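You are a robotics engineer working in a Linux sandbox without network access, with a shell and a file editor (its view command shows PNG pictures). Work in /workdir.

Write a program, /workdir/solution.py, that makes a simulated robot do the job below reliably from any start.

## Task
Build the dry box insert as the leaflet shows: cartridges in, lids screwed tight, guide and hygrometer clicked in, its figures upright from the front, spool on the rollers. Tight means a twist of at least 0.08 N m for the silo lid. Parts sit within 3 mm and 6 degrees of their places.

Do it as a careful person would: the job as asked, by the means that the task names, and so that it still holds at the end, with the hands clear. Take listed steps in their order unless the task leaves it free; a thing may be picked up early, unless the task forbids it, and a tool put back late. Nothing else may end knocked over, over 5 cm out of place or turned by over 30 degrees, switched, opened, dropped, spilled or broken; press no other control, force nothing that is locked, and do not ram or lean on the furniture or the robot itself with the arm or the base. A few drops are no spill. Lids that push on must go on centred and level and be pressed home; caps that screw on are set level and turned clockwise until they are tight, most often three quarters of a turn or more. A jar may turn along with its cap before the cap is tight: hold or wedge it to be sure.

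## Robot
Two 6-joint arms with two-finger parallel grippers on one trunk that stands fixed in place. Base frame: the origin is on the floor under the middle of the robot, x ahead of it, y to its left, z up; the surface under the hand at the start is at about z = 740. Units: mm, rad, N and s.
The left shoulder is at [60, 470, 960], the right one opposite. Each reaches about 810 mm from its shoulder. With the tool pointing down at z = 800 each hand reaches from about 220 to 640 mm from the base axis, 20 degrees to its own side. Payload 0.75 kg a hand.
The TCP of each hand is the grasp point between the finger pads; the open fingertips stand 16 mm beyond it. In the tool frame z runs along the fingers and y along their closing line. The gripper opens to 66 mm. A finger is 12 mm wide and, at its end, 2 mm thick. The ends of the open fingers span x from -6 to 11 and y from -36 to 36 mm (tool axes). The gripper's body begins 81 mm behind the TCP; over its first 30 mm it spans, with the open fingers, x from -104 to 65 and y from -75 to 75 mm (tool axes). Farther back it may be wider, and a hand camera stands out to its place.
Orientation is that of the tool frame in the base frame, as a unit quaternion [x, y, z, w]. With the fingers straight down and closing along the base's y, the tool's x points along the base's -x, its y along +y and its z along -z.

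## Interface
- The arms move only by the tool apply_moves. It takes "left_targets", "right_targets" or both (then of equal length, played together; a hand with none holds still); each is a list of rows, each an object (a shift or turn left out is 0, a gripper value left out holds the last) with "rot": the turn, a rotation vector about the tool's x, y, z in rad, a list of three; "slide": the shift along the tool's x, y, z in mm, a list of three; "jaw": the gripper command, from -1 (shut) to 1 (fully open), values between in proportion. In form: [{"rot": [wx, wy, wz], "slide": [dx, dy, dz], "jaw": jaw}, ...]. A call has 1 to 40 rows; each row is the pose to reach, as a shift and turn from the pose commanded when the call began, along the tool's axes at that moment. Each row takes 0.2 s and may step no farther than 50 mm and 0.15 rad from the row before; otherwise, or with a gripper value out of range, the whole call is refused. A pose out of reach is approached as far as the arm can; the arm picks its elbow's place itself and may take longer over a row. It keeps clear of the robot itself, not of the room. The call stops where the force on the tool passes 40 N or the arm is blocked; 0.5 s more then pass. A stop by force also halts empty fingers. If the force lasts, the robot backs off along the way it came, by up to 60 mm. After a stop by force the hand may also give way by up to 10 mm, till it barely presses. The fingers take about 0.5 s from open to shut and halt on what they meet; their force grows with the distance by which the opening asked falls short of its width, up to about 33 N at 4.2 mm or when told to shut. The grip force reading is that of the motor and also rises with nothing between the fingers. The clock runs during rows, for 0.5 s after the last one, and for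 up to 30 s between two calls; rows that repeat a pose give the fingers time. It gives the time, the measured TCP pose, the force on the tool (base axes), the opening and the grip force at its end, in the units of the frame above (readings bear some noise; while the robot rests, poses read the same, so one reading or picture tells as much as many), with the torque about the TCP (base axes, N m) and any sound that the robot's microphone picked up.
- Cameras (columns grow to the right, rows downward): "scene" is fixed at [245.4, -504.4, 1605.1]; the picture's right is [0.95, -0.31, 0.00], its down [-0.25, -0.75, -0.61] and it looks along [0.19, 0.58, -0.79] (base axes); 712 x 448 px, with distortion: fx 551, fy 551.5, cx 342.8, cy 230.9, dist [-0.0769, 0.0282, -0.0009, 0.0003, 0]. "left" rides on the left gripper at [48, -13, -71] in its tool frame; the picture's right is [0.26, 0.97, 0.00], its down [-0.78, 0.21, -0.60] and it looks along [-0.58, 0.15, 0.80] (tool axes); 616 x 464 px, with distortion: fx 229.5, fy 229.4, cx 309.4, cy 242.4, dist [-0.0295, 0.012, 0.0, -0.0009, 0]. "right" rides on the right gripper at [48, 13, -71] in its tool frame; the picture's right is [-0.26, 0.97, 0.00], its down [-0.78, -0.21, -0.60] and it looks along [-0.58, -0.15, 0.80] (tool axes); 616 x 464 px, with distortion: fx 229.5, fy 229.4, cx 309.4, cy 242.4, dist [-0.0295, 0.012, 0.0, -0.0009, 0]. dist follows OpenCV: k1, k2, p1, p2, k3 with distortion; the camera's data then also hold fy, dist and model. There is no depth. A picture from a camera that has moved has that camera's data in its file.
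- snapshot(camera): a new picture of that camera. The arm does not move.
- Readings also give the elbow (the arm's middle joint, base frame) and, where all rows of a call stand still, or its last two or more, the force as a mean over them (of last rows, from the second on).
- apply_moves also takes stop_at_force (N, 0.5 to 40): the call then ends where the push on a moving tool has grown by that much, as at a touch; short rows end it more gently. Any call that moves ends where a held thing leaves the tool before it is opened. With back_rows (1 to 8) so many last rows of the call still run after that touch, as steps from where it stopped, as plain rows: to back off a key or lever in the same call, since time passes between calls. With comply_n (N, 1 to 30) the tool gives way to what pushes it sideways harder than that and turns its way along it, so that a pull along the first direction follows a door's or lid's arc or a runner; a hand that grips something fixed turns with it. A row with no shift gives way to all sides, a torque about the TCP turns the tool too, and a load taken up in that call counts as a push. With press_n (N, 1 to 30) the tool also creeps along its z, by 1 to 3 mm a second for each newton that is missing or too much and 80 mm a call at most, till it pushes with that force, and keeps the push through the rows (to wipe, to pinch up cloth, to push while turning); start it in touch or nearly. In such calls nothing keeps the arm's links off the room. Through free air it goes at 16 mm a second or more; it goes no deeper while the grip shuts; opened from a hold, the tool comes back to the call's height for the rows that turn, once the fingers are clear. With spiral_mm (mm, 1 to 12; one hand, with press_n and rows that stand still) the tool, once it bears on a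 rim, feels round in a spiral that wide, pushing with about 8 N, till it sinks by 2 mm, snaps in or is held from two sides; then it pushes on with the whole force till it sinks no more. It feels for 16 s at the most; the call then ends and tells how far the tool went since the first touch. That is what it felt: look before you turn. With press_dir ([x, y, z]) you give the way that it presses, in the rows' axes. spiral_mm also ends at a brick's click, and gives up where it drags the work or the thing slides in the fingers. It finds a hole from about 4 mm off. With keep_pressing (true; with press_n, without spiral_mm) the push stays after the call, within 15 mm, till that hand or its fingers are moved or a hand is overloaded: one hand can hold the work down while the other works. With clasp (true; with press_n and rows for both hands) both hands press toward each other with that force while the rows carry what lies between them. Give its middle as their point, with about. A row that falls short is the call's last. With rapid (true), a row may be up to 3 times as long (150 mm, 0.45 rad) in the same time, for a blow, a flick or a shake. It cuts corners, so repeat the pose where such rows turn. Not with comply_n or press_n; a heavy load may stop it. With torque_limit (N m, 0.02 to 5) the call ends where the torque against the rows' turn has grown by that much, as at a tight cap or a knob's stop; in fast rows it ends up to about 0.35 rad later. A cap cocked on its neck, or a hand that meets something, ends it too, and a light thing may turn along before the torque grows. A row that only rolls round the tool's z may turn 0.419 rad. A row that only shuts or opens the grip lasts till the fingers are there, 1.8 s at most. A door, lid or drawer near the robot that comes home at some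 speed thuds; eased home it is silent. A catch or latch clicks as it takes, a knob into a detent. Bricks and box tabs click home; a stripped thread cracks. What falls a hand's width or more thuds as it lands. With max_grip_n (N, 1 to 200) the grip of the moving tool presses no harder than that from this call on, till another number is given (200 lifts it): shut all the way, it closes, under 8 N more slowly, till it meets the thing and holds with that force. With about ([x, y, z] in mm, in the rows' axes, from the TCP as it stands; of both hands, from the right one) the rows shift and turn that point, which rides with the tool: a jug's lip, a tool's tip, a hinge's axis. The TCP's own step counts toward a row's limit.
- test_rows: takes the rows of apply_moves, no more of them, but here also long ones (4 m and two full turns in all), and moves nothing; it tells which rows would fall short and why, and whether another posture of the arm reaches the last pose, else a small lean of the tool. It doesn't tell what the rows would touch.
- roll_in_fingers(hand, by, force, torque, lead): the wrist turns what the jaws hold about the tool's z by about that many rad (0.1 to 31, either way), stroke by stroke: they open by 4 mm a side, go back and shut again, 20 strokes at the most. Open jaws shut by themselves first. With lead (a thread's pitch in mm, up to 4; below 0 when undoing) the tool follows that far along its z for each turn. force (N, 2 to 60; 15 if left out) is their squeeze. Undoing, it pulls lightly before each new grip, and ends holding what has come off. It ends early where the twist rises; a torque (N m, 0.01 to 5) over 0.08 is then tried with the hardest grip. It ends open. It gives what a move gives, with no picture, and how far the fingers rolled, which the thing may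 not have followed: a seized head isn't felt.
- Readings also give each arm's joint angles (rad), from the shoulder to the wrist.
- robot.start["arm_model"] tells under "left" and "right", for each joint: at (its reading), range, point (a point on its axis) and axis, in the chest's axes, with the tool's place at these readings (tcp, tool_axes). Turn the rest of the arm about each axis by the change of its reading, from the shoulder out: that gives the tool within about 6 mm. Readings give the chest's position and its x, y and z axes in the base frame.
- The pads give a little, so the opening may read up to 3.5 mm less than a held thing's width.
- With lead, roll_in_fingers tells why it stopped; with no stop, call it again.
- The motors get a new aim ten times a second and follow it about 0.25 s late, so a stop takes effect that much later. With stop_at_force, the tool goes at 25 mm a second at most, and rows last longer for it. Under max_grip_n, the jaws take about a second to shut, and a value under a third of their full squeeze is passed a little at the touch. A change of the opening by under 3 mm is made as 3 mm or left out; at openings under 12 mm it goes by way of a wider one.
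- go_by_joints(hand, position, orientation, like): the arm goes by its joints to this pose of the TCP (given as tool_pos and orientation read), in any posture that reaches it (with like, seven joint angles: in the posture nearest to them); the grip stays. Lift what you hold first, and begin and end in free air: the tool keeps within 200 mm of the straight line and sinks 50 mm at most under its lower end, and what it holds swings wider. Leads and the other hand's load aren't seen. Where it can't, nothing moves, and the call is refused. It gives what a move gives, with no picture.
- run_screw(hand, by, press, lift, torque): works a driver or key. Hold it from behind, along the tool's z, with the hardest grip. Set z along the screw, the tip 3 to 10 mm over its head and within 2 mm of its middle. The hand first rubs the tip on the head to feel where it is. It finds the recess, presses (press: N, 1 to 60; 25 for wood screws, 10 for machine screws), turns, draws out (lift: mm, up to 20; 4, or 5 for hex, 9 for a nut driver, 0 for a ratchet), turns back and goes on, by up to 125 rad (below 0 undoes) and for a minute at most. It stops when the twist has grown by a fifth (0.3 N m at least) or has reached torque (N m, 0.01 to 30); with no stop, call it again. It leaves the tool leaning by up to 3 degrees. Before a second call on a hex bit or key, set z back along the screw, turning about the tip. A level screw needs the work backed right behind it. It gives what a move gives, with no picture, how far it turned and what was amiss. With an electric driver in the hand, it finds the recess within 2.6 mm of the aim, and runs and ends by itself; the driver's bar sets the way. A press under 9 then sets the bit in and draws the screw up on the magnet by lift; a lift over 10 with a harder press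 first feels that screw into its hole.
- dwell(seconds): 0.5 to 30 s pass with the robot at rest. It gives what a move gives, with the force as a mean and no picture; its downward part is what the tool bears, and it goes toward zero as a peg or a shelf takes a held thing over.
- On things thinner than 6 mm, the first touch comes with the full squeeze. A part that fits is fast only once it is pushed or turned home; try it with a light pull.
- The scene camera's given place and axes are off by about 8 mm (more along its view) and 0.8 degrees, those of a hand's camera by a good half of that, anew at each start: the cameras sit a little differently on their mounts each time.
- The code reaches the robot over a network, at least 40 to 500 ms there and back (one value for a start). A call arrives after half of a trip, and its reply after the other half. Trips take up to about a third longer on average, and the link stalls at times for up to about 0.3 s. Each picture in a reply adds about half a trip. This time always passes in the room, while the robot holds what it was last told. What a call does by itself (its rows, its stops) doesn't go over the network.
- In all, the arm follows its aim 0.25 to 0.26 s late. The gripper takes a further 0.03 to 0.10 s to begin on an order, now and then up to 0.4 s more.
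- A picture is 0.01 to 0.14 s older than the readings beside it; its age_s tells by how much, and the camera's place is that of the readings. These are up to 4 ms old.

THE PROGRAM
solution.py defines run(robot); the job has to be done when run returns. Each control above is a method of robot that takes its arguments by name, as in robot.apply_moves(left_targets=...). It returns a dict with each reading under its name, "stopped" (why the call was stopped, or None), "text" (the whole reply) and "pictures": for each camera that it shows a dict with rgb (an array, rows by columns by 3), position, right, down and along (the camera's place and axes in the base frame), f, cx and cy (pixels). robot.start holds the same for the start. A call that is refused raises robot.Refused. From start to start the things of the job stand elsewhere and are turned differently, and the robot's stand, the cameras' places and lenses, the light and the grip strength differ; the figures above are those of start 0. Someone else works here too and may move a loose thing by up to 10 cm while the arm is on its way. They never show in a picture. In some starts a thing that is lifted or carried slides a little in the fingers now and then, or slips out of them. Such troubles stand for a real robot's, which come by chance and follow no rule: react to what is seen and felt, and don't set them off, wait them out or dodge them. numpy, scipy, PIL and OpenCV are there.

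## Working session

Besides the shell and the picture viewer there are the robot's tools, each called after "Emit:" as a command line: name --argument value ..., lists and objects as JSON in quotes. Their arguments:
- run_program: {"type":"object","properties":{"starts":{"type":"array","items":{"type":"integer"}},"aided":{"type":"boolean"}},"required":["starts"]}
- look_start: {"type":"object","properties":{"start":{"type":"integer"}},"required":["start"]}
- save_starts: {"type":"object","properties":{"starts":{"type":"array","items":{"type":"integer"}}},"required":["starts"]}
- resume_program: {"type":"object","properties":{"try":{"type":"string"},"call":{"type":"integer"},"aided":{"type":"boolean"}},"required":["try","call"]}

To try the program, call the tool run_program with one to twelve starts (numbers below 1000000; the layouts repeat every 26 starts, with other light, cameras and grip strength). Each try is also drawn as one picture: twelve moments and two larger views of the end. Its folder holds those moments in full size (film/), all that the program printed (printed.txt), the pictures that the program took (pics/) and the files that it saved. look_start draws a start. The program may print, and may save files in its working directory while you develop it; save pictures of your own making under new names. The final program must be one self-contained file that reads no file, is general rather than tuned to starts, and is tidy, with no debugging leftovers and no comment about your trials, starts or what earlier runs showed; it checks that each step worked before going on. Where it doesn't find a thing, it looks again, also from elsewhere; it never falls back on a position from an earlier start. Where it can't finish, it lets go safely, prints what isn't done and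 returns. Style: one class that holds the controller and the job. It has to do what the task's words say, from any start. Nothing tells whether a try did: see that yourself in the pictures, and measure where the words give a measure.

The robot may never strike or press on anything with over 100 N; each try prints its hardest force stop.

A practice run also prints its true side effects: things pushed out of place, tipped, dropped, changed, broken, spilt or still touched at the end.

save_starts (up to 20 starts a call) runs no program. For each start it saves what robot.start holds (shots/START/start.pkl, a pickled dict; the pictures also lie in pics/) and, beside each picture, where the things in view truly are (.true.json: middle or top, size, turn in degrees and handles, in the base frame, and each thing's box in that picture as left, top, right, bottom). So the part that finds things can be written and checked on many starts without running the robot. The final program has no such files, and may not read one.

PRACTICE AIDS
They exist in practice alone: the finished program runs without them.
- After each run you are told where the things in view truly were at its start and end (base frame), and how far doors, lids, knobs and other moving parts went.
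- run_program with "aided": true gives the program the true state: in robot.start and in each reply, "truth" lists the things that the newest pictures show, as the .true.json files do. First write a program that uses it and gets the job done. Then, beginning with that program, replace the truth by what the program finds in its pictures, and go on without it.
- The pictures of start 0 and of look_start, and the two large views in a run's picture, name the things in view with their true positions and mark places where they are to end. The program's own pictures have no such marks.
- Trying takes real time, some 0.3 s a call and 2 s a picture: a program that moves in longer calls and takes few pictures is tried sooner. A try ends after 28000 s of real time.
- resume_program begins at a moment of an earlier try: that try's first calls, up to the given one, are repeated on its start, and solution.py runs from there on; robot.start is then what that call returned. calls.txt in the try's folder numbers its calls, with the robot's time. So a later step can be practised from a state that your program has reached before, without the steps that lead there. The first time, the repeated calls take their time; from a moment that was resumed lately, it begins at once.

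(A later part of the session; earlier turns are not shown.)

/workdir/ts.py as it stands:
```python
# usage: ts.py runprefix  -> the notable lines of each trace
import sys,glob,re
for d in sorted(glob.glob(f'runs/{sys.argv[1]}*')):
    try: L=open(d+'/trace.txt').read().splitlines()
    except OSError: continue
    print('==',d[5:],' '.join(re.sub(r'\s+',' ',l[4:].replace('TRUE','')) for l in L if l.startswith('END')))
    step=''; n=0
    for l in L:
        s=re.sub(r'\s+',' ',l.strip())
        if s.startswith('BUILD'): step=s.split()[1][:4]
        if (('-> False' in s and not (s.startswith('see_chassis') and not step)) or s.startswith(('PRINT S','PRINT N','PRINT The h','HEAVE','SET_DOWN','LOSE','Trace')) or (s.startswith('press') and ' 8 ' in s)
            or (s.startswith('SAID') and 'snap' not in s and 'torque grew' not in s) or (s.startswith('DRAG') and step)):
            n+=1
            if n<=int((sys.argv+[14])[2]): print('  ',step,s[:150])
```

Emit:
run_program --starts '[177,1001,1002,1003,1004,1005,1006,1007,1008,1009,1010,1011]' --aided true

```text
start 177: the program ran to its end; ended at 686 s after 321 calls; force stops 0; side effects: none; picture: runs/041_start177/film.png
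truly, at the start (base frame, mm): insert chassis middle [360.0, -64.0, 762.0], turned 19.0 degrees; spool roller middle [536.0, 227.0, 760.0], turned -2.0 degrees; spool roller middle [531.0, 151.0, 757.0], turned -78.0 degrees; desiccant cartridge middle [620.0, -170.0, 767.0], turned -93.0 degrees; desiccant cartridge middle [371.0, -261.0, 767.0], turned -48.0 degrees; sample spool middle [673.0, 118.0, 815.0], turned -68.0 degrees; silo lid middle [464.0, -277.0, 754.0], turned 104.0 degrees; silo lid middle [609.0, -436.0, 754.0], turned -83.0 degrees; hygrometer middle [692.0, -231.0, 750.0], turned 55.0 degrees; filament guide middle [538.0, 279.0, 785.0], turned -92.0 degrees; roller rest middle [536.0, 221.0, 750.0], turned -92.0 degrees
truly, at the end (base frame, mm): insert chassis middle [354.0, -66.0, 762.0], turned -10.0 degrees; spool roller middle [337.0, -35.0, 762.0], turned 80.0 degrees; spool roller middle [417.0, -50.0, 762.0], turned -100.0 degrees; sample spool middle [377.0, -43.0, 832.0], turned 170.0 degrees; silo lid middle [280.0, -25.0, 790.0], turned -91.0 degrees; silo lid middle [475.0, -61.0, 790.0], turned -113.0 degrees; filament guide middle [234.0, -17.0, 786.0], turned -10.0 degrees; roller rest middle [534.0, 220.0, 750.0], turned -94.0 degrees
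The insert is built.

start 1001: the program ran to its end; ended at 661 s after 342 calls; force stops 0; side effects: none; picture: runs/041_start1001/film.png
truly, at the start (base frame, mm): insert chassis middle [417.0, 109.0, 762.0], turned -166.0 degrees; spool roller middle [460.0, 346.0, 760.0], turned -36.0 degrees; spool roller middle [428.0, 301.0, 760.0], turned -36.0 degrees; desiccant cartridge middle [464.0, -23.0, 767.0], turned 1.0 degrees; desiccant cartridge middle [466.0, -223.0, 767.0], turned -89.0 degrees; sample spool middle [601.0, 322.0, 815.0], turned -91.0 degrees; silo lid middle [634.0, -144.0, 754.0], turned -93.0 degrees; silo lid middle [530.0, -199.0, 754.0], turned -49.0 degrees; hygrometer middle [560.0, -87.0, 750.0], turned -64.0 degrees; filament guide middle [490.0, 388.0, 785.0], turned -126.0 degrees; roller rest middle [456.0, 341.0, 750.0], turned -126.0 degrees; spool chock middle [601.0, 322.0, 752.0], turned -91.0 degrees
truly, at the end (base frame, mm): insert chassis middle [336.0, -42.0, 762.0], turned -38.0 degrees; spool roller middle [336.0, -7.0, 762.0], turned -128.0 degrees; spool roller middle [400.0, -57.0, 762.0], turned -128.0 degrees; sample spool middle [367.0, -33.0, 832.0], turned 142.0 degrees; silo lid middle [446.0, -93.0, 790.0], turned -113.0 degrees; silo lid middle [289.0, 29.0, 790.0], turned 95.0 degrees; filament guide middle [252.0, 57.0, 786.0], turned 143.0 degrees; roller rest middle [455.0, 342.0, 750.0], turned -126.0 degrees; spool chock middle [601.0, 322.0, 752.0], turned -91.0 degrees
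The insert is built.

start 1002: the program ran to its end; ended at 619 s after 309 calls; force stops 0; side effects: none; picture: runs/041_start1002/film.png
truly, at the start (base frame, mm): insert chassis middle [527.0, 32.0, 762.0], turned 71.0 degrees; spool roller middle [433.0, 326.0, 760.0], turned 21.0 degrees; spool roller middle [453.0, 275.0, 760.0], turned 21.0 degrees; desiccant cartridge middle [382.0, -165.0, 767.0], turned -64.0 degrees; desiccant cartridge middle [442.0, -268.0, 767.0], turned -166.0 degrees; sample spool middle [692.0, 284.0, 815.0], turned -100.0 degrees; silo lid middle [577.0, -197.0, 754.0], turned -92.0 degrees; silo lid middle [536.0, -307.0, 754.0], turned 88.0 degrees; hygrometer middle [698.0, -253.0, 750.0], turned -93.0 degrees; filament guide middle [414.0, 375.0, 785.0], turned -69.0 degrees; roller rest middle [435.0, 321.0, 750.0], turned -69.0 degrees
truly, at the end (base frame, mm): insert chassis middle [340.0, -19.0, 762.0], turned -40.0 degrees; spool roller middle [341.0, 16.0, 762.0], turned -130.0 degrees; spool roller middle [403.0, -37.0, 762.0], turned 50.0 degrees; sample spool middle [371.0, -11.0, 832.0], turned 140.0 degrees; silo lid middle [447.0, -75.0, 790.0], turned 174.0 degrees; silo lid middle [297.0, 53.0, 790.0], turned -122.0 degrees; hygrometer middle [328.0, -63.0, 755.0], turned -41.0 degrees; roller rest middle [433.0, 324.0, 750.0], turned -69.0 degrees
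The insert is built.

start 1003: the program ran to its end; ended at 674 s after 309 calls; force stops 0; side effects: none; picture: runs/041_start1003/film.png
truly, at the start (base frame, mm): insert chassis middle [536.0, -36.0, 762.0], turned 166.0 degrees; spool roller middle [400.0, 296.0, 760.0], turned 3.0 degrees; spool roller middle [409.0, 210.0, 757.0], turned 142.0 degrees; desiccant cartridge middle [435.0, -222.0, 767.0], turned -54.0 degrees; desiccant cartridge middle [494.0, -204.0, 767.0], turned 97.0 degrees; sample spool middle [617.0, 326.0, 815.0], turned -56.0 degrees; silo lid middle [580.0, -198.0, 754.0], turned -87.0 degrees; silo lid middle [553.0, -336.0, 754.0], turned -92.0 degrees; hygrometer middle [679.0, -243.0, 750.0], turned -89.0 degrees; filament guide middle [397.0, 348.0, 785.0], turned -87.0 degrees; roller rest middle [400.0, 291.0, 750.0], turned -87.0 degrees
truly, at the end (base frame, mm): insert chassis middle [342.0, -42.0, 762.0], turned -36.0 degrees; spool roller middle [340.0, -7.0, 762.0], turned -126.0 degrees; spool roller middle [405.0, -55.0, 762.0], turned 54.0 degrees; sample spool middle [373.0, -32.0, 832.0], turned 144.0 degrees; silo lid middle [453.0, -90.0, 790.0], turned -177.0 degrees; roller rest middle [399.0, 291.0, 750.0], turned -87.0 degrees; spool chock middle [617.0, 326.0, 752.0], turned -56.0 degrees
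The insert is built.

start 1004: the program ran to its end; ended at 668 s after 331 calls; force stops 0; side effects: none; picture: runs/041_start1004/film.png
truly, at the start (base frame, mm): insert chassis middle [527.0, -140.0, 762.0], turned 180.0 degrees; spool roller middle [350.0, 160.0, 760.0], turned 40.0 degrees; spool roller middle [385.0, 118.0, 760.0], turned 40.0 degrees; desiccant cartridge middle [417.0, -249.0, 767.0], turned -74.0 degrees; desiccant cartridge middle [470.0, -264.0, 767.0], turned -71.0 degrees; sample spool middle [698.0, 121.0, 815.0], turned -118.0 degrees; silo lid middle [547.0, -261.0, 754.0], turned -95.0 degrees; silo lid middle [482.0, -349.0, 754.0], turned -153.0 degrees; hygrometer middle [695.0, -266.0, 750.0], turned -74.0 degrees; filament guide middle [317.0, 200.0, 785.0], turned -50.0 degrees; roller rest middle [354.0, 156.0, 750.0], turned -50.0 degrees
truly, at the end (base frame, mm): insert chassis middle [341.0, -32.0, 762.0], turned -32.0 degrees; spool roller middle [336.0, 3.0, 762.0], turned -122.0 degrees; spool roller middle [405.0, -40.0, 762.0], turned -122.0 degrees; sample spool middle [371.0, -19.0, 832.0], turned 148.0 degrees; silo lid middle [455.0, -71.0, 790.0], turned -169.0 degrees; silo lid middle [287.0, 34.0, 790.0], turned 14.0 degrees; filament guide middle [247.0, 59.0, 786.0], turned -33.0 degrees; roller rest middle [351.0, 159.0, 750.0], turned -50.0 degrees
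The insert is built.

start 1005: the program ran to its end; ended at 750 s after 360 calls; force stops 0; side effects: none; picture: runs/041_start1005/film.png
truly, at the start (base frame, mm): insert chassis middle [548.0, -5.0, 762.0], turned 26.0 degrees; spool roller middle [382.0, 238.0, 760.0], turned 7.0 degrees; spool roller middle [389.0, 183.0, 760.0], turned 7.0 degrees; desiccant cartridge middle [433.0, -218.0, 767.0], turned -80.0 degrees; desiccant cartridge middle [505.0, -231.0, 767.0], turned -3.0 degrees; sample spool middle [622.0, 211.0, 815.0], turned -71.0 degrees; silo lid middle [601.0, -224.0, 754.0], turned -164.0 degrees; silo lid middle [477.0, -323.0, 754.0], turned -125.0 degrees; hygrometer middle [729.0, -242.0, 750.0], turned 153.0 degrees; filament guide middle [376.0, 289.0, 785.0], turned -83.0 degrees; roller rest middle [383.0, 232.0, 750.0], turned -83.0 degrees; spool chock middle [622.0, 211.0, 752.0], turned -71.0 degrees
truly, at the end (base frame, mm): insert chassis middle [347.0, -50.0, 762.0], turned -29.0 degrees; spool roller middle [341.0, -15.0, 762.0], turned -119.0 degrees; spool roller middle [412.0, -55.0, 762.0], turned -119.0 degrees; sample spool middle [376.0, -36.0, 832.0], turned 151.0 degrees; silo lid middle [463.0, -83.0, 790.0], turned -164.0 degrees; silo lid middle [290.0, 13.0, 790.0], turned 42.0 degrees; filament guide middle [249.0, 35.0, 786.0], turned -29.0 degrees; roller rest middle [382.0, 234.0, 750.0], turned -82.0 degrees
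The insert is built.

start 1006: the program ran to its end; ended at 697 s after 328 calls; force stops 0; side effects: none; picture: runs/041_start1006/film.png
truly, at the start (base frame, mm): insert chassis middle [519.0, 17.0, 762.0], turned -33.0 degrees; spool roller middle [422.0, 260.0, 760.0], turned -7.0 degrees; spool roller middle [416.0, 206.0, 760.0], turned -7.0 degrees; desiccant cartridge middle [443.0, -200.0, 767.0], turned -54.0 degrees; desiccant cartridge middle [408.0, -269.0, 767.0], turned -96.0 degrees; sample spool middle [597.0, 342.0, 815.0], turned -121.0 degrees; silo lid middle [542.0, -164.0, 754.0], turned -108.0 degrees; silo lid middle [511.0, -321.0, 754.0], turned -86.0 degrees; hygrometer middle [704.0, -242.0, 750.0], turned -25.0 degrees; filament guide middle [428.0, 312.0, 785.0], turned -97.0 degrees; roller rest middle [422.0, 254.0, 750.0], turned -97.0 degrees; spool chock middle [597.0, 342.0, 752.0], turned -121.0 degrees
truly, at the end (base frame, mm): insert chassis middle [355.0, -29.0, 762.0], turned -32.0 degrees; sample spool middle [385.0, -15.0, 832.0], turned 149.0 degrees; silo lid middle [469.0, -67.0, 790.0], turned 161.0 degrees; hygrometer middle [349.0, -73.0, 755.0], turned -29.0 degrees; roller rest middle [421.0, 255.0, 750.0], turned -96.0 degrees; spool chock middle [597.0, 342.0, 752.0], turned -121.0 degrees
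The insert is built.

start 1007: the program ran to its end; ended at 704 s after 308 calls; force stops 0; side effects: none; picture: runs/041_start1007/film.png
truly, at the start (base frame, mm): insert chassis middle [537.0, -69.0, 762.0], turned -19.0 degrees; spool roller middle [503.0, 162.0, 760.0], turned -31.0 degrees; spool roller middle [475.0, 115.0, 760.0], turned -31.0 degrees; desiccant cartridge middle [466.0, -247.0, 767.0], turned -110.0 degrees; desiccant cartridge middle [363.0, -281.0, 767.0], turned -14.0 degrees; sample spool middle [676.0, 208.0, 815.0], turned -89.0 degrees; silo lid middle [554.0, -266.0, 754.0], turned -66.0 degrees; silo lid middle [561.0, -407.0, 754.0], turned 82.0 degrees; hygrometer middle [669.0, -232.0, 750.0], turned -163.0 degrees; filament guide middle [531.0, 207.0, 785.0], turned -121.0 degrees; roller rest middle [500.0, 157.0, 750.0], turned -121.0 degrees; spool chock middle [676.0, 208.0, 752.0], turned -89.0 degrees
truly, at the end (base frame, mm): insert chassis middle [349.0, -22.0, 762.0], turned -41.0 degrees; spool roller middle [350.0, 13.0, 762.0], turned -131.0 degrees; sample spool middle [380.0, -13.0, 832.0], turned 139.0 degrees; silo lid middle [306.0, 52.0, 790.0], turned 67.0 degrees; silo lid middle [455.0, -78.0, 790.0], turned 7.0 degrees; hygrometer middle [336.0, -65.0, 755.0], turned -41.0 degrees; filament guide middle [270.0, 82.0, 786.0], turned -40.0 degrees
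The insert is built.

start 1008: the program ran to its end; ended at 696 s after 314 calls; force stops 0; side effects: none; picture: runs/041_start1008/film.png
truly, at the start (base frame, mm): insert chassis middle [531.0, -55.0, 762.0], turned -16.0 degrees; spool roller middle [440.0, 318.0, 760.0], turned 36.0 degrees; spool roller middle [472.0, 273.0, 760.0], turned 36.0 degrees; desiccant cartridge middle [449.0, -213.0, 767.0], turned -72.0 degrees; desiccant cartridge middle [451.0, -274.0, 767.0], turned -83.0 degrees; sample spool middle [626.0, 330.0, 815.0], turned -74.0 degrees; silo lid middle [579.0, -220.0, 754.0], turned -69.0 degrees; silo lid middle [567.0, -297.0, 754.0], turned -56.0 degrees; hygrometer middle [668.0, -241.0, 750.0], turned -47.0 degrees; filament guide middle [409.0, 360.0, 785.0], turned -54.0 degrees; roller rest middle [443.0, 313.0, 750.0], turned -54.0 degrees
truly, at the end (base frame, mm): insert chassis middle [348.0, -40.0, 762.0], turned -29.0 degrees; sample spool middle [377.0, -25.0, 832.0], turned 151.0 degrees; silo lid middle [464.0, -73.0, 790.0], turned -162.0 degrees; roller rest middle [441.0, 315.0, 750.0], turned -55.0 degrees
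The insert is built.

start 1009: the program ran to its end; ended at 786 s after 335 calls; force stops 0; side effects: none; picture: runs/041_start1009/film.png
truly, at the start (base frame, mm): insert chassis middle [360.0, -64.0, 762.0], turned 19.0 degrees; spool roller middle [536.0, 227.0, 760.0], turned -2.0 degrees; spool roller middle [531.0, 151.0, 757.0], turned -78.0 degrees; desiccant cartridge middle [620.0, -170.0, 767.0], turned -93.0 degrees; desiccant cartridge middle [371.0, -261.0, 767.0], turned -48.0 degrees; sample spool middle [673.0, 118.0, 815.0], turned -68.0 degrees; silo lid middle [464.0, -277.0, 754.0], turned 104.0 degrees; silo lid middle [609.0, -436.0, 754.0], turned -83.0 degrees; hygrometer middle [692.0, -231.0, 750.0], turned 55.0 degrees; filament guide middle [538.0, 279.0, 785.0], turned -92.0 degrees; roller rest middle [536.0, 221.0, 750.0], turned -92.0 degrees; spool chock middle [673.0, 118.0, 752.0], turned -68.0 degrees
truly, at the end (base frame, mm): insert chassis middle [353.0, -47.0, 762.0], turned -22.0 degrees; spool roller middle [343.0, -13.0, 762.0], turned 68.0 degrees; spool roller middle [418.0, -43.0, 762.0], turned -112.0 degrees; sample spool middle [380.0, -28.0, 832.0], turned 158.0 degrees; silo lid middle [288.0, 8.0, 790.0], turned -106.0 degrees; silo lid middle [472.0, -66.0, 790.0], turned -129.0 degrees; filament guide middle [245.0, 26.0, 786.0], turned -22.0 degrees; roller rest middle [536.0, 221.0, 750.0], turned -92.0 degrees
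The insert is built.

start 1010: the program ran to its end; ended at 668 s after 311 calls; force stops 0; side effects: none; picture: runs/041_start1010/film.png
truly, at the start (base frame, mm): insert chassis middle [404.0, -72.0, 762.0], turned -99.0 degrees; spool roller middle [462.0, 193.0, 760.0], turned 12.0 degrees; spool roller middle [473.0, 139.0, 760.0], turned 12.0 degrees; desiccant cartridge middle [542.0, -210.0, 767.0], turned -107.0 degrees; desiccant cartridge middle [378.0, -295.0, 767.0], turned -67.0 degrees; sample spool middle [597.0, 77.0, 815.0], turned -116.0 degrees; silo lid middle [454.0, -297.0, 754.0], turned -73.0 degrees; silo lid middle [600.0, -332.0, 754.0], turned -128.0 degrees; hygrometer middle [617.0, -203.0, 750.0], turned -50.0 degrees; filament guide middle [451.0, 244.0, 785.0], turned -78.0 degrees; roller rest middle [463.0, 188.0, 750.0], turned -78.0 degrees; spool chock middle [597.0, 77.0, 752.0], turned -116.0 degrees
truly, at the end (base frame, mm): insert chassis middle [338.0, -34.0, 762.0], turned -40.0 degrees; spool roller middle [339.0, 1.0, 762.0], turned -130.0 degrees; spool roller middle [401.0, -52.0, 762.0], turned -130.0 degrees; sample spool middle [369.0, -26.0, 832.0], turned 140.0 degrees; silo lid middle [294.0, 38.0, 790.0], turned 62.0 degrees; silo lid middle [445.0, -89.0, 790.0], turned 159.0 degrees; hygrometer middle [326.0, -78.0, 755.0], turned -40.0 degrees; filament guide middle [258.0, 68.0, 786.0], turned -40.0 degrees; roller rest middle [461.0, 190.0, 750.0], turned -78.0 degrees
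The insert is built.

start 1011: the program ran to its end; ended at 694 s after 353 calls; force stops 0; side effects: none; picture: runs/041_start1011/film.png
truly, at the start (base frame, mm): insert chassis middle [538.0, 52.0, 762.0], turned -179.0 degrees; spool roller middle [471.0, 323.0, 760.0], turned -6.0 degrees; spool roller middle [465.0, 269.0, 760.0], turned -6.0 degrees; desiccant cartridge middle [527.0, -93.0, 767.0], turned -108.0 degrees; desiccant cartridge middle [346.0, -156.0, 767.0], turned -163.0 degrees; sample spool middle [599.0, 284.0, 815.0], turned -118.0 degrees; silo lid middle [528.0, -172.0, 754.0], turned 89.0 degrees; silo lid middle [527.0, -318.0, 754.0], turned 98.0 degrees; hygrometer middle [665.0, -243.0, 750.0], turned -51.0 degrees; filament guide middle [477.0, 375.0, 785.0], turned -96.0 degrees; roller rest middle [470.0, 318.0, 750.0], turned -96.0 degrees; spool chock middle [599.0, 284.0, 752.0], turned -118.0 degrees
truly, at the end (base frame, mm): insert chassis middle [334.0, -36.0, 762.0], turned -42.0 degrees; spool roller middle [336.0, -1.0, 762.0], turned 48.0 degrees; spool roller middle [397.0, -55.0, 762.0], turned -132.0 degrees; sample spool middle [366.0, -28.0, 832.0], turned 138.0 degrees; silo lid middle [293.0, 38.0, 790.0], turned -139.0 degrees; silo lid middle [440.0, -95.0, 790.0], turned 15.0 degrees; hygrometer middle [321.0, -79.0, 755.0], turned -42.0 degrees; filament guide middle [258.0, 70.0, 786.0], turned -41.0 degrees; roller rest middle [470.0, 319.0, 750.0], turned -96.0 degrees; spool chock middle [599.0, 284.0, 752.0], turned -118.0 degrees
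Setback: the spool can't reach its seat as it is held.
Setback: the spool can't reach its seat as it is held.
Setback: the spool can't reach its seat as it is held.
Setback: the spool can't reach its seat as it is held.
The insert is built.
```

```bash
cd /workdir && cp -r src src_ctx11a && python3 ts.py 041 40 | tail -60; grep -n "" runs/041_start1011/trace.txt | sed -n '/BUILD spool/,$p' | head -150
```

```text
   guid lower left [-146. 0. 5.] 3 -> False [0.5 0.1 9. ] F[ 0. 0. 19.]
   guid press left 8 -> None [-146. -0. 4.] F[ 1. -1. 10.]
== 041_start1004 roller [-41.3 0. 22. ] y-90 t21 [40. 0.1 22. ] y-90 t8 cartridge  lid [98.8 0.3 36. ] y-137 t0 [-99.3 0.4 36. ] y46 t0 hygrometer [ -0.3 -67.5 5. ] y1 t0 guide [-146.4 0.4 5. ] y-1 t0 spool [ 0.1 -0.1 92. ] y90 t90
   lid tighten -> False roll -0.68 F[-1. 0. -0.]
   spoo HEAVE left #298 t607
== 041_start1005 roller [-40.7 0.7 22. ] y-90 t23 [40.8 0.1 22. ] y-90 t7 cartridge  lid [99. 0.4 36. ] y-135 t0 [-98.9 0.5 36. ] y71 t0 hygrometer [ 0.7 -67.8 5. ] y1 t0 guide [-145.4 -0.2 5. ] y-0 t0 spool [ 0.1 -0.7 92. ] y90 t90
   cart lower right [-99. 0. 5.] 3 -> False [-0.9 0.7 8.7] F[-4. -7. 16.]
   cart SAID the right tool went since the first touch: [-1.2, 0.1, 0.1]
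   cart press right 8 -> None [-101. -0. 14.] F[-0. 0. 10.]
   cart lower right [-99. 0. 5.] 3 -> False [-2.1 -1.1 8.3] F[-4. -7. 18.]
   cart SAID the right tool went since the first touch: [-3.5, -0.1, 0.4]
   cart press right 8 -> None [-103. -3. 14.] F[ 1. 2. 10.]
   lid SAID the right tool went since the first touch: [-2.2, -5.6, -5.2] | stopped in row 6 (right hand): it sank and bears again, or is held from two sides
   lid press right 8 -> None [-100. -4. 39.] F[ 1. 2. 10.]
   lid tighten -> False roll -2.25 F[-3. -8. 8.]
   lid SET_DOWN right #218 t463
   hygr see v70 hygrometer@[ 748. -226. 740.] -> False 0.07/10 TRUTH [653.0, -248.0, 750.0] tilt 0
   hygr LOSE right hygrometer@[ 748. -226. 740.] #268 t591
   hygr lose -> False
   hygr pick -> False open 60.5 pitch 50
== 041_start1006 roller [-41.3 0. 22. ] y-90 t35 [39.5 1. 22. ] y-90 t9 cartridge  lid [98.3 1.2 36. ] y-167 t0 [-99.6 -1. 36. ] y109 t0 hygrometer [ -0.3 -67.5 5. ] y3 t0 guide  spool [-0.5 0.8 92. ] y91 t90
   lid tighten -> False roll -1.96 F[-2. -4. 7.]
   hygr lower right [ 0. -68. 5.] 1 -> False [1.3 1.7 5.9] F[-4. -3. 11.]
   hygr SAID the right tool went since the first touch: [-0.5, -2.2, -4.6]
   hygr press right 8 -> None [ 1. -68. 6.] F[-2. -1. 10.]
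== 041_start1007 roller [-40.7 0.1 22. ] y-90 t23 [40.1 0.1 22. ] y90 t7 cartridge  lid [-99.5 0.6 36. ] y108 t0 [98.2 0.3 36. ] y48 t0 hygrometer [ -0.1 -68. 5. ] y0 t0 guide [-146.4 -0.3 5. ] y1 t0 spool [-1. 0.1 92. ] y90 t90
   lid SAID the right tool went since the first touch: [1.7, 3.4, -8.5]
   lid press right 8 -> None [-100. 3. 36.] F[-1. -1. 10.]
== 041_start1008 roller [-41.1 -0.7 22. ] y-90 t22 [39.9 -0.3 22. ] y-90 t23 cartridge  lid [99. 0.4 36. ] y-133 t0 [-99.3 -0.9 36. ] y135 t0 hygrometer [ -0.2 -68.3 5. ] y1 t0 guide [-146.3 -0.7 5. ] y-0 t0 spool [-0.4 0.2 92. ] y90 t90
   lid SAID the right tool went since the first touch: [-0.2, -3.8, -5.8]
   lid press right 8 -> None [-95. -2. 37.] F[-1. 2. 10.]
   lid SAID right hand out of reach, approached as far as the arm can: row 1 (row 1: the arm can't take that pose from this posture; short by 0.0 mm and 0.05
   guid lower left [-146. 0. 5.] 5 -> False [ 0. -2.1 10.7] F[-2. 2. 13.]
   guid press left 8 -> None [-148. 0. 5.] F[-1. 1. 9.]
== 041_start1009 roller [-40.5 0.8 22. ] y90 t22 [40.3 1.1 22. ] y-90 t6 cartridge  lid [-99.4 -0.4 36. ] y-84 t0 [99. -0. 36.] y-107 t0 hygrometer [ 0.2 -68. 5. ] y-0 t0 guide [-146. 0.2 5. ] y-0 t0 spool [-0.6 0.7 92. ] y90 t90
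   lid tighten -> False roll -0.53 F[12. 12. 2.]
   spoo HEAVE left #302 t707
== 041_start1010 roller [-40.2 0.5 22. ] y-90 t22 [41.3 -0.3 22. ] y-90 t7 cartridge  lid [-98.5 -0.1 36. ] y102 t0 [98.8 -0.4 36. ] y-161 t0 hygrometer [ 0.6 -68.4 5. ] y-0 t0 guide [-145.3 -0.3 5. ] y-0 t0 spool [ 0.1 -0.9 92. ] y90 t90
   lid SAID the right tool went since the first touch: [-3.4, -3.6, -6.7]
   lid press right 8 -> None [-98. -3. 37.] F[ 0. 1. 10.]
   guid lower left [-146. 0. 5.] 5 -> False [ 0. -1. 10.1] F[ 0. 0. 15.]
   guid SAID the left tool went since the first touch: [-0.2, 0.0, -8.4] | stopped in row 6 (left hand): it sank and bears again, or is held from two sides; t
   guid press left 8 -> None [-146. -1. 7.] F[-0. 1. 9.]
== 041_start1011 roller [-40.4 0.3 22. ] y90 t23 [41. 1. 22.] y-90 t8 cartridge  lid [-98.5 0.6 36. ] y-97 t0 [99.8 0.1 36. ] y57 t0 hygrometer [ 0.6 -67.7 5. ] y0 t0 guide [-145.9 0.9 5. ] y1 t0 spool [-0.1 0.4 92. ] y90 t90
   spoo PRINT Setback: the spool can't reach its seat as it is held.
   spoo PRINT Setback: the spool can't reach its seat as it is held.
   spoo SET_DOWN left #290 t604
   spoo PRINT Setback: the spool can't reach its seat as it is held.
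   spoo PRINT Setback: the spool can't reach its seat as it is held.
   spoo SET_DOWN left #310 t630
   spoo SAID left hand out of reach, approached as far as the arm can: row 4 (row 4: joint 2 at its end (1 is at the shoulder); short by 19.0 mm and 0.0 rad)
== 041_start177 roller [-40.6 0.6 22. ] y90 t37 [40.8 -0.3 22. ] y-90 t7 cartridge  lid [-98.5 0.5 36. ] y-81 t0 [99.8 -1.1 36. ] y-103 t0 hygrometer [ -0. -68.4 5. ] y-0 t0 guide [-145.2 0.4 5. ] y-0 t0 spool [ 0.2 -0.4 92. ] y90 t90
   lid see v49 lid@[ 607. -437. 740.] -> False 0.00/0 TRUTH [638.0, -530.0, 754.0] tilt 0
   lid LOSE right lid@[ 607. -437. 740.] #139 t266
   lid lose -> False
   lid pick -> False open 66.0 pitch 0
   guid lower left [-146. 0. 5.] 5 -> False [ 0.3 -1.4 10.2] F[ 0. 1. 11.]
   guid SAID the left tool went since the first touch: [-1.3, 2.3, -9.0] | stopped in row 6 (left hand): it sank and bears again, or is held from two sides; t
   guid press left 8 -> None [-147. 1. 6.] F[-0. 2. 9.]
   spoo HEAVE left #288 t617
211:BUILD spool [ 0.  0. 92.]  #270 t578
212: PICK left spool@[608. 281. 815.] [604. 281. 861.]  #270 t578
213:  see v74 spool@[608. 281. 815.] -> True 0.91/161 
214:  see v75 spool@[609. 280. 817.] -> True 0.79/122 
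215:  see v76 spool@[608. 280. 817.] 2.00 0.03 -> True 0.83/98 
216: pick  -> True  open 40.9 pitch 90
217: LAY_SPOOL left [ 0.  0. 92.]  #286 t600
218:PRINT Setback: the spool can't reach its seat as it is held.
219:RECOVER   #286 t600
220:BUILD spool [ 0.  0. 92.]  #289 t603
221: LAY_SPOOL left [ 0.  0. 92.]  #289 t603
222:PRINT Setback: the spool can't reach its seat as it is held.
223:RECOVER   #289 t603
224: SET_DOWN left  #290 t604
225:  see_load v77 -> True 0.83/77 [  1.5 -45.7   1.6] tilt -0.6
226:BUILD spool [ 0.  0. 92.]  #297 t616
227: PICK left spool@[622. 480. 810.] [618. 478. 856.]  #297 t616
228:  see v78 spool@[622. 480. 810.] -> True 0.95/167 
229:  see v79 spool@[624. 483. 811.] -> True 0.85/133 
230:  see v80 spool@[623. 484. 811.] 2.00 0.03 -> True 0.82/97 
231: pick  -> True  open 40.9 pitch 90
232: LAY_SPOOL left [ 0.  0. 92.]  #306 t626
233:PRINT Setback: the spool can't reach its seat as it is held.
234:RECOVER   #306 t626
235:BUILD spool [ 0.  0. 92.]  #309 t629
236: LAY_SPOOL left [ 0.  0. 92.]  #309 t629
237:PRINT Setback: the spool can't reach its seat as it is held.
238:RECOVER   #309 t629
239: SET_DOWN left  #310 t630
240:  see_load v81 -> True 0.83/78 [  1.5 -46.    4.7] tilt -0.2
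241:BUILD spool [ 0.  0. 92.]  #317 t638
242: PICK left spool@[621. 495. 810.] [616. 494. 856.]  #317 t638
243:  see v82 spool@[621. 495. 810.] -> True 0.99/177 
244:  see v83 spool@[620. 489. 811.] -> True 0.84/123 
245:  see v84 spool@[620. 489. 812.] 2.00 0.03 -> True 0.84/98 
246: pick  -> True  open 41.3 pitch 90
247: LAY_SPOOL left [ 0.  0. 92.]  #326 t648
248:  see_load v85 -> True 0.83/77 [  1.7 -46.1   5. ] tilt -0.7
249:  see_chassis v86 -> True 0.74/258 [-0.4  0.3  0.1]
250:  see v86 spool@[368. -30. 860.] -> True 0.81/286 [ -3.   1. 118.]
251:  lower left [ 0.  0. 92.] 12 -> True  [-0.2 -0.2 10.4] F[-10.   7.  -1.]
252:  see_chassis v87 -> True 0.74/259 [-0.1 -0.  -0. ]
253:  see v87 spool@[371. -30. 842.] -> True 0.81/290 [ -0.  -0. 102.]
254:  lower left [ 0.  0. 92.] 4 -> True  [-1.   0.7  0.4] F[-6.  4.  0.]
255:  see_chassis v88 -> True 0.75/258 [-0.1  0.   0. ]
256:  see v88 spool@[371. -29. 832.] -> True 0.80/290 [-1. -0. 92.]
257:  lower left [ 0.  0. 92.] 0.50 -> True  [-1.2  1.4 -0.5] F[ 11.  -9. -10.]
258:  SAID left hand out of reach, approached as far as the arm can: row 4 (row 4: joint 2 at its end (1 is at the shoulder); short by 19.0 mm and 0.0 rad)
259:  FAR left [-15.8 -14.2   2.7] at [421.  22. 885.]
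260:  see_chassis v89 -> True 0.74/253 [-0.  0.  0.]
261:  see v89 spool@[371. -30. 832.] -> True 0.80/293 [-0.  0. 92.]
262: SITS right spool@[372. -30. 832.] [ 0.  0. 92.] 0  #339 t674
263:  see_chassis v90 -> True 0.75/254 [-0.3  0.  -0. ]
264:  see v90 spool@[371. -30. 832.] 3 0.10 (3 0.04) 0.58 -> True 0.84/307 [-0.  1. 91.]
265: sits  -> True   TRUE[-0.1  0.4 92. ] y90 t90
266:PRINT The insert is built.
267:END roller  TRUE[-40.4   0.3  22. ] y90 t23 TRUE[41.  1. 22.] y-90 t8
268:END cartridge 
269:END lid  TRUE[-98.5   0.6  36. ] y-97 t0 TRUE[99.8  0.1 36. ] y57 t0
270:END hygrometer  TRUE[  0.6 -67.7   5. ] y0 t0
271:END guide  TRUE[-145.9    0.9    5. ] y1 t0
272:END spool  TRUE[-0.1  0.4 92. ] y90 t90
```

```bash
cd /workdir; wc -l src/*
```

```text
   97 src/a_geom.py
  108 src/b_shape.py
  143 src/c_fit.py
  147 src/d_parts.py
   85 src/e_arm.py
   68 src/f_plan.py
  124 src/g_kinds.py
   77 src/h_paint.py
  224 src/m_control.py
  183 src/n_find.py
   63 src/n_handle.py
  111 src/o_stand.py
  166 src/p_pick.py
  215 src/q_fit.py
   90 src/r_job.py
 1901 total
```

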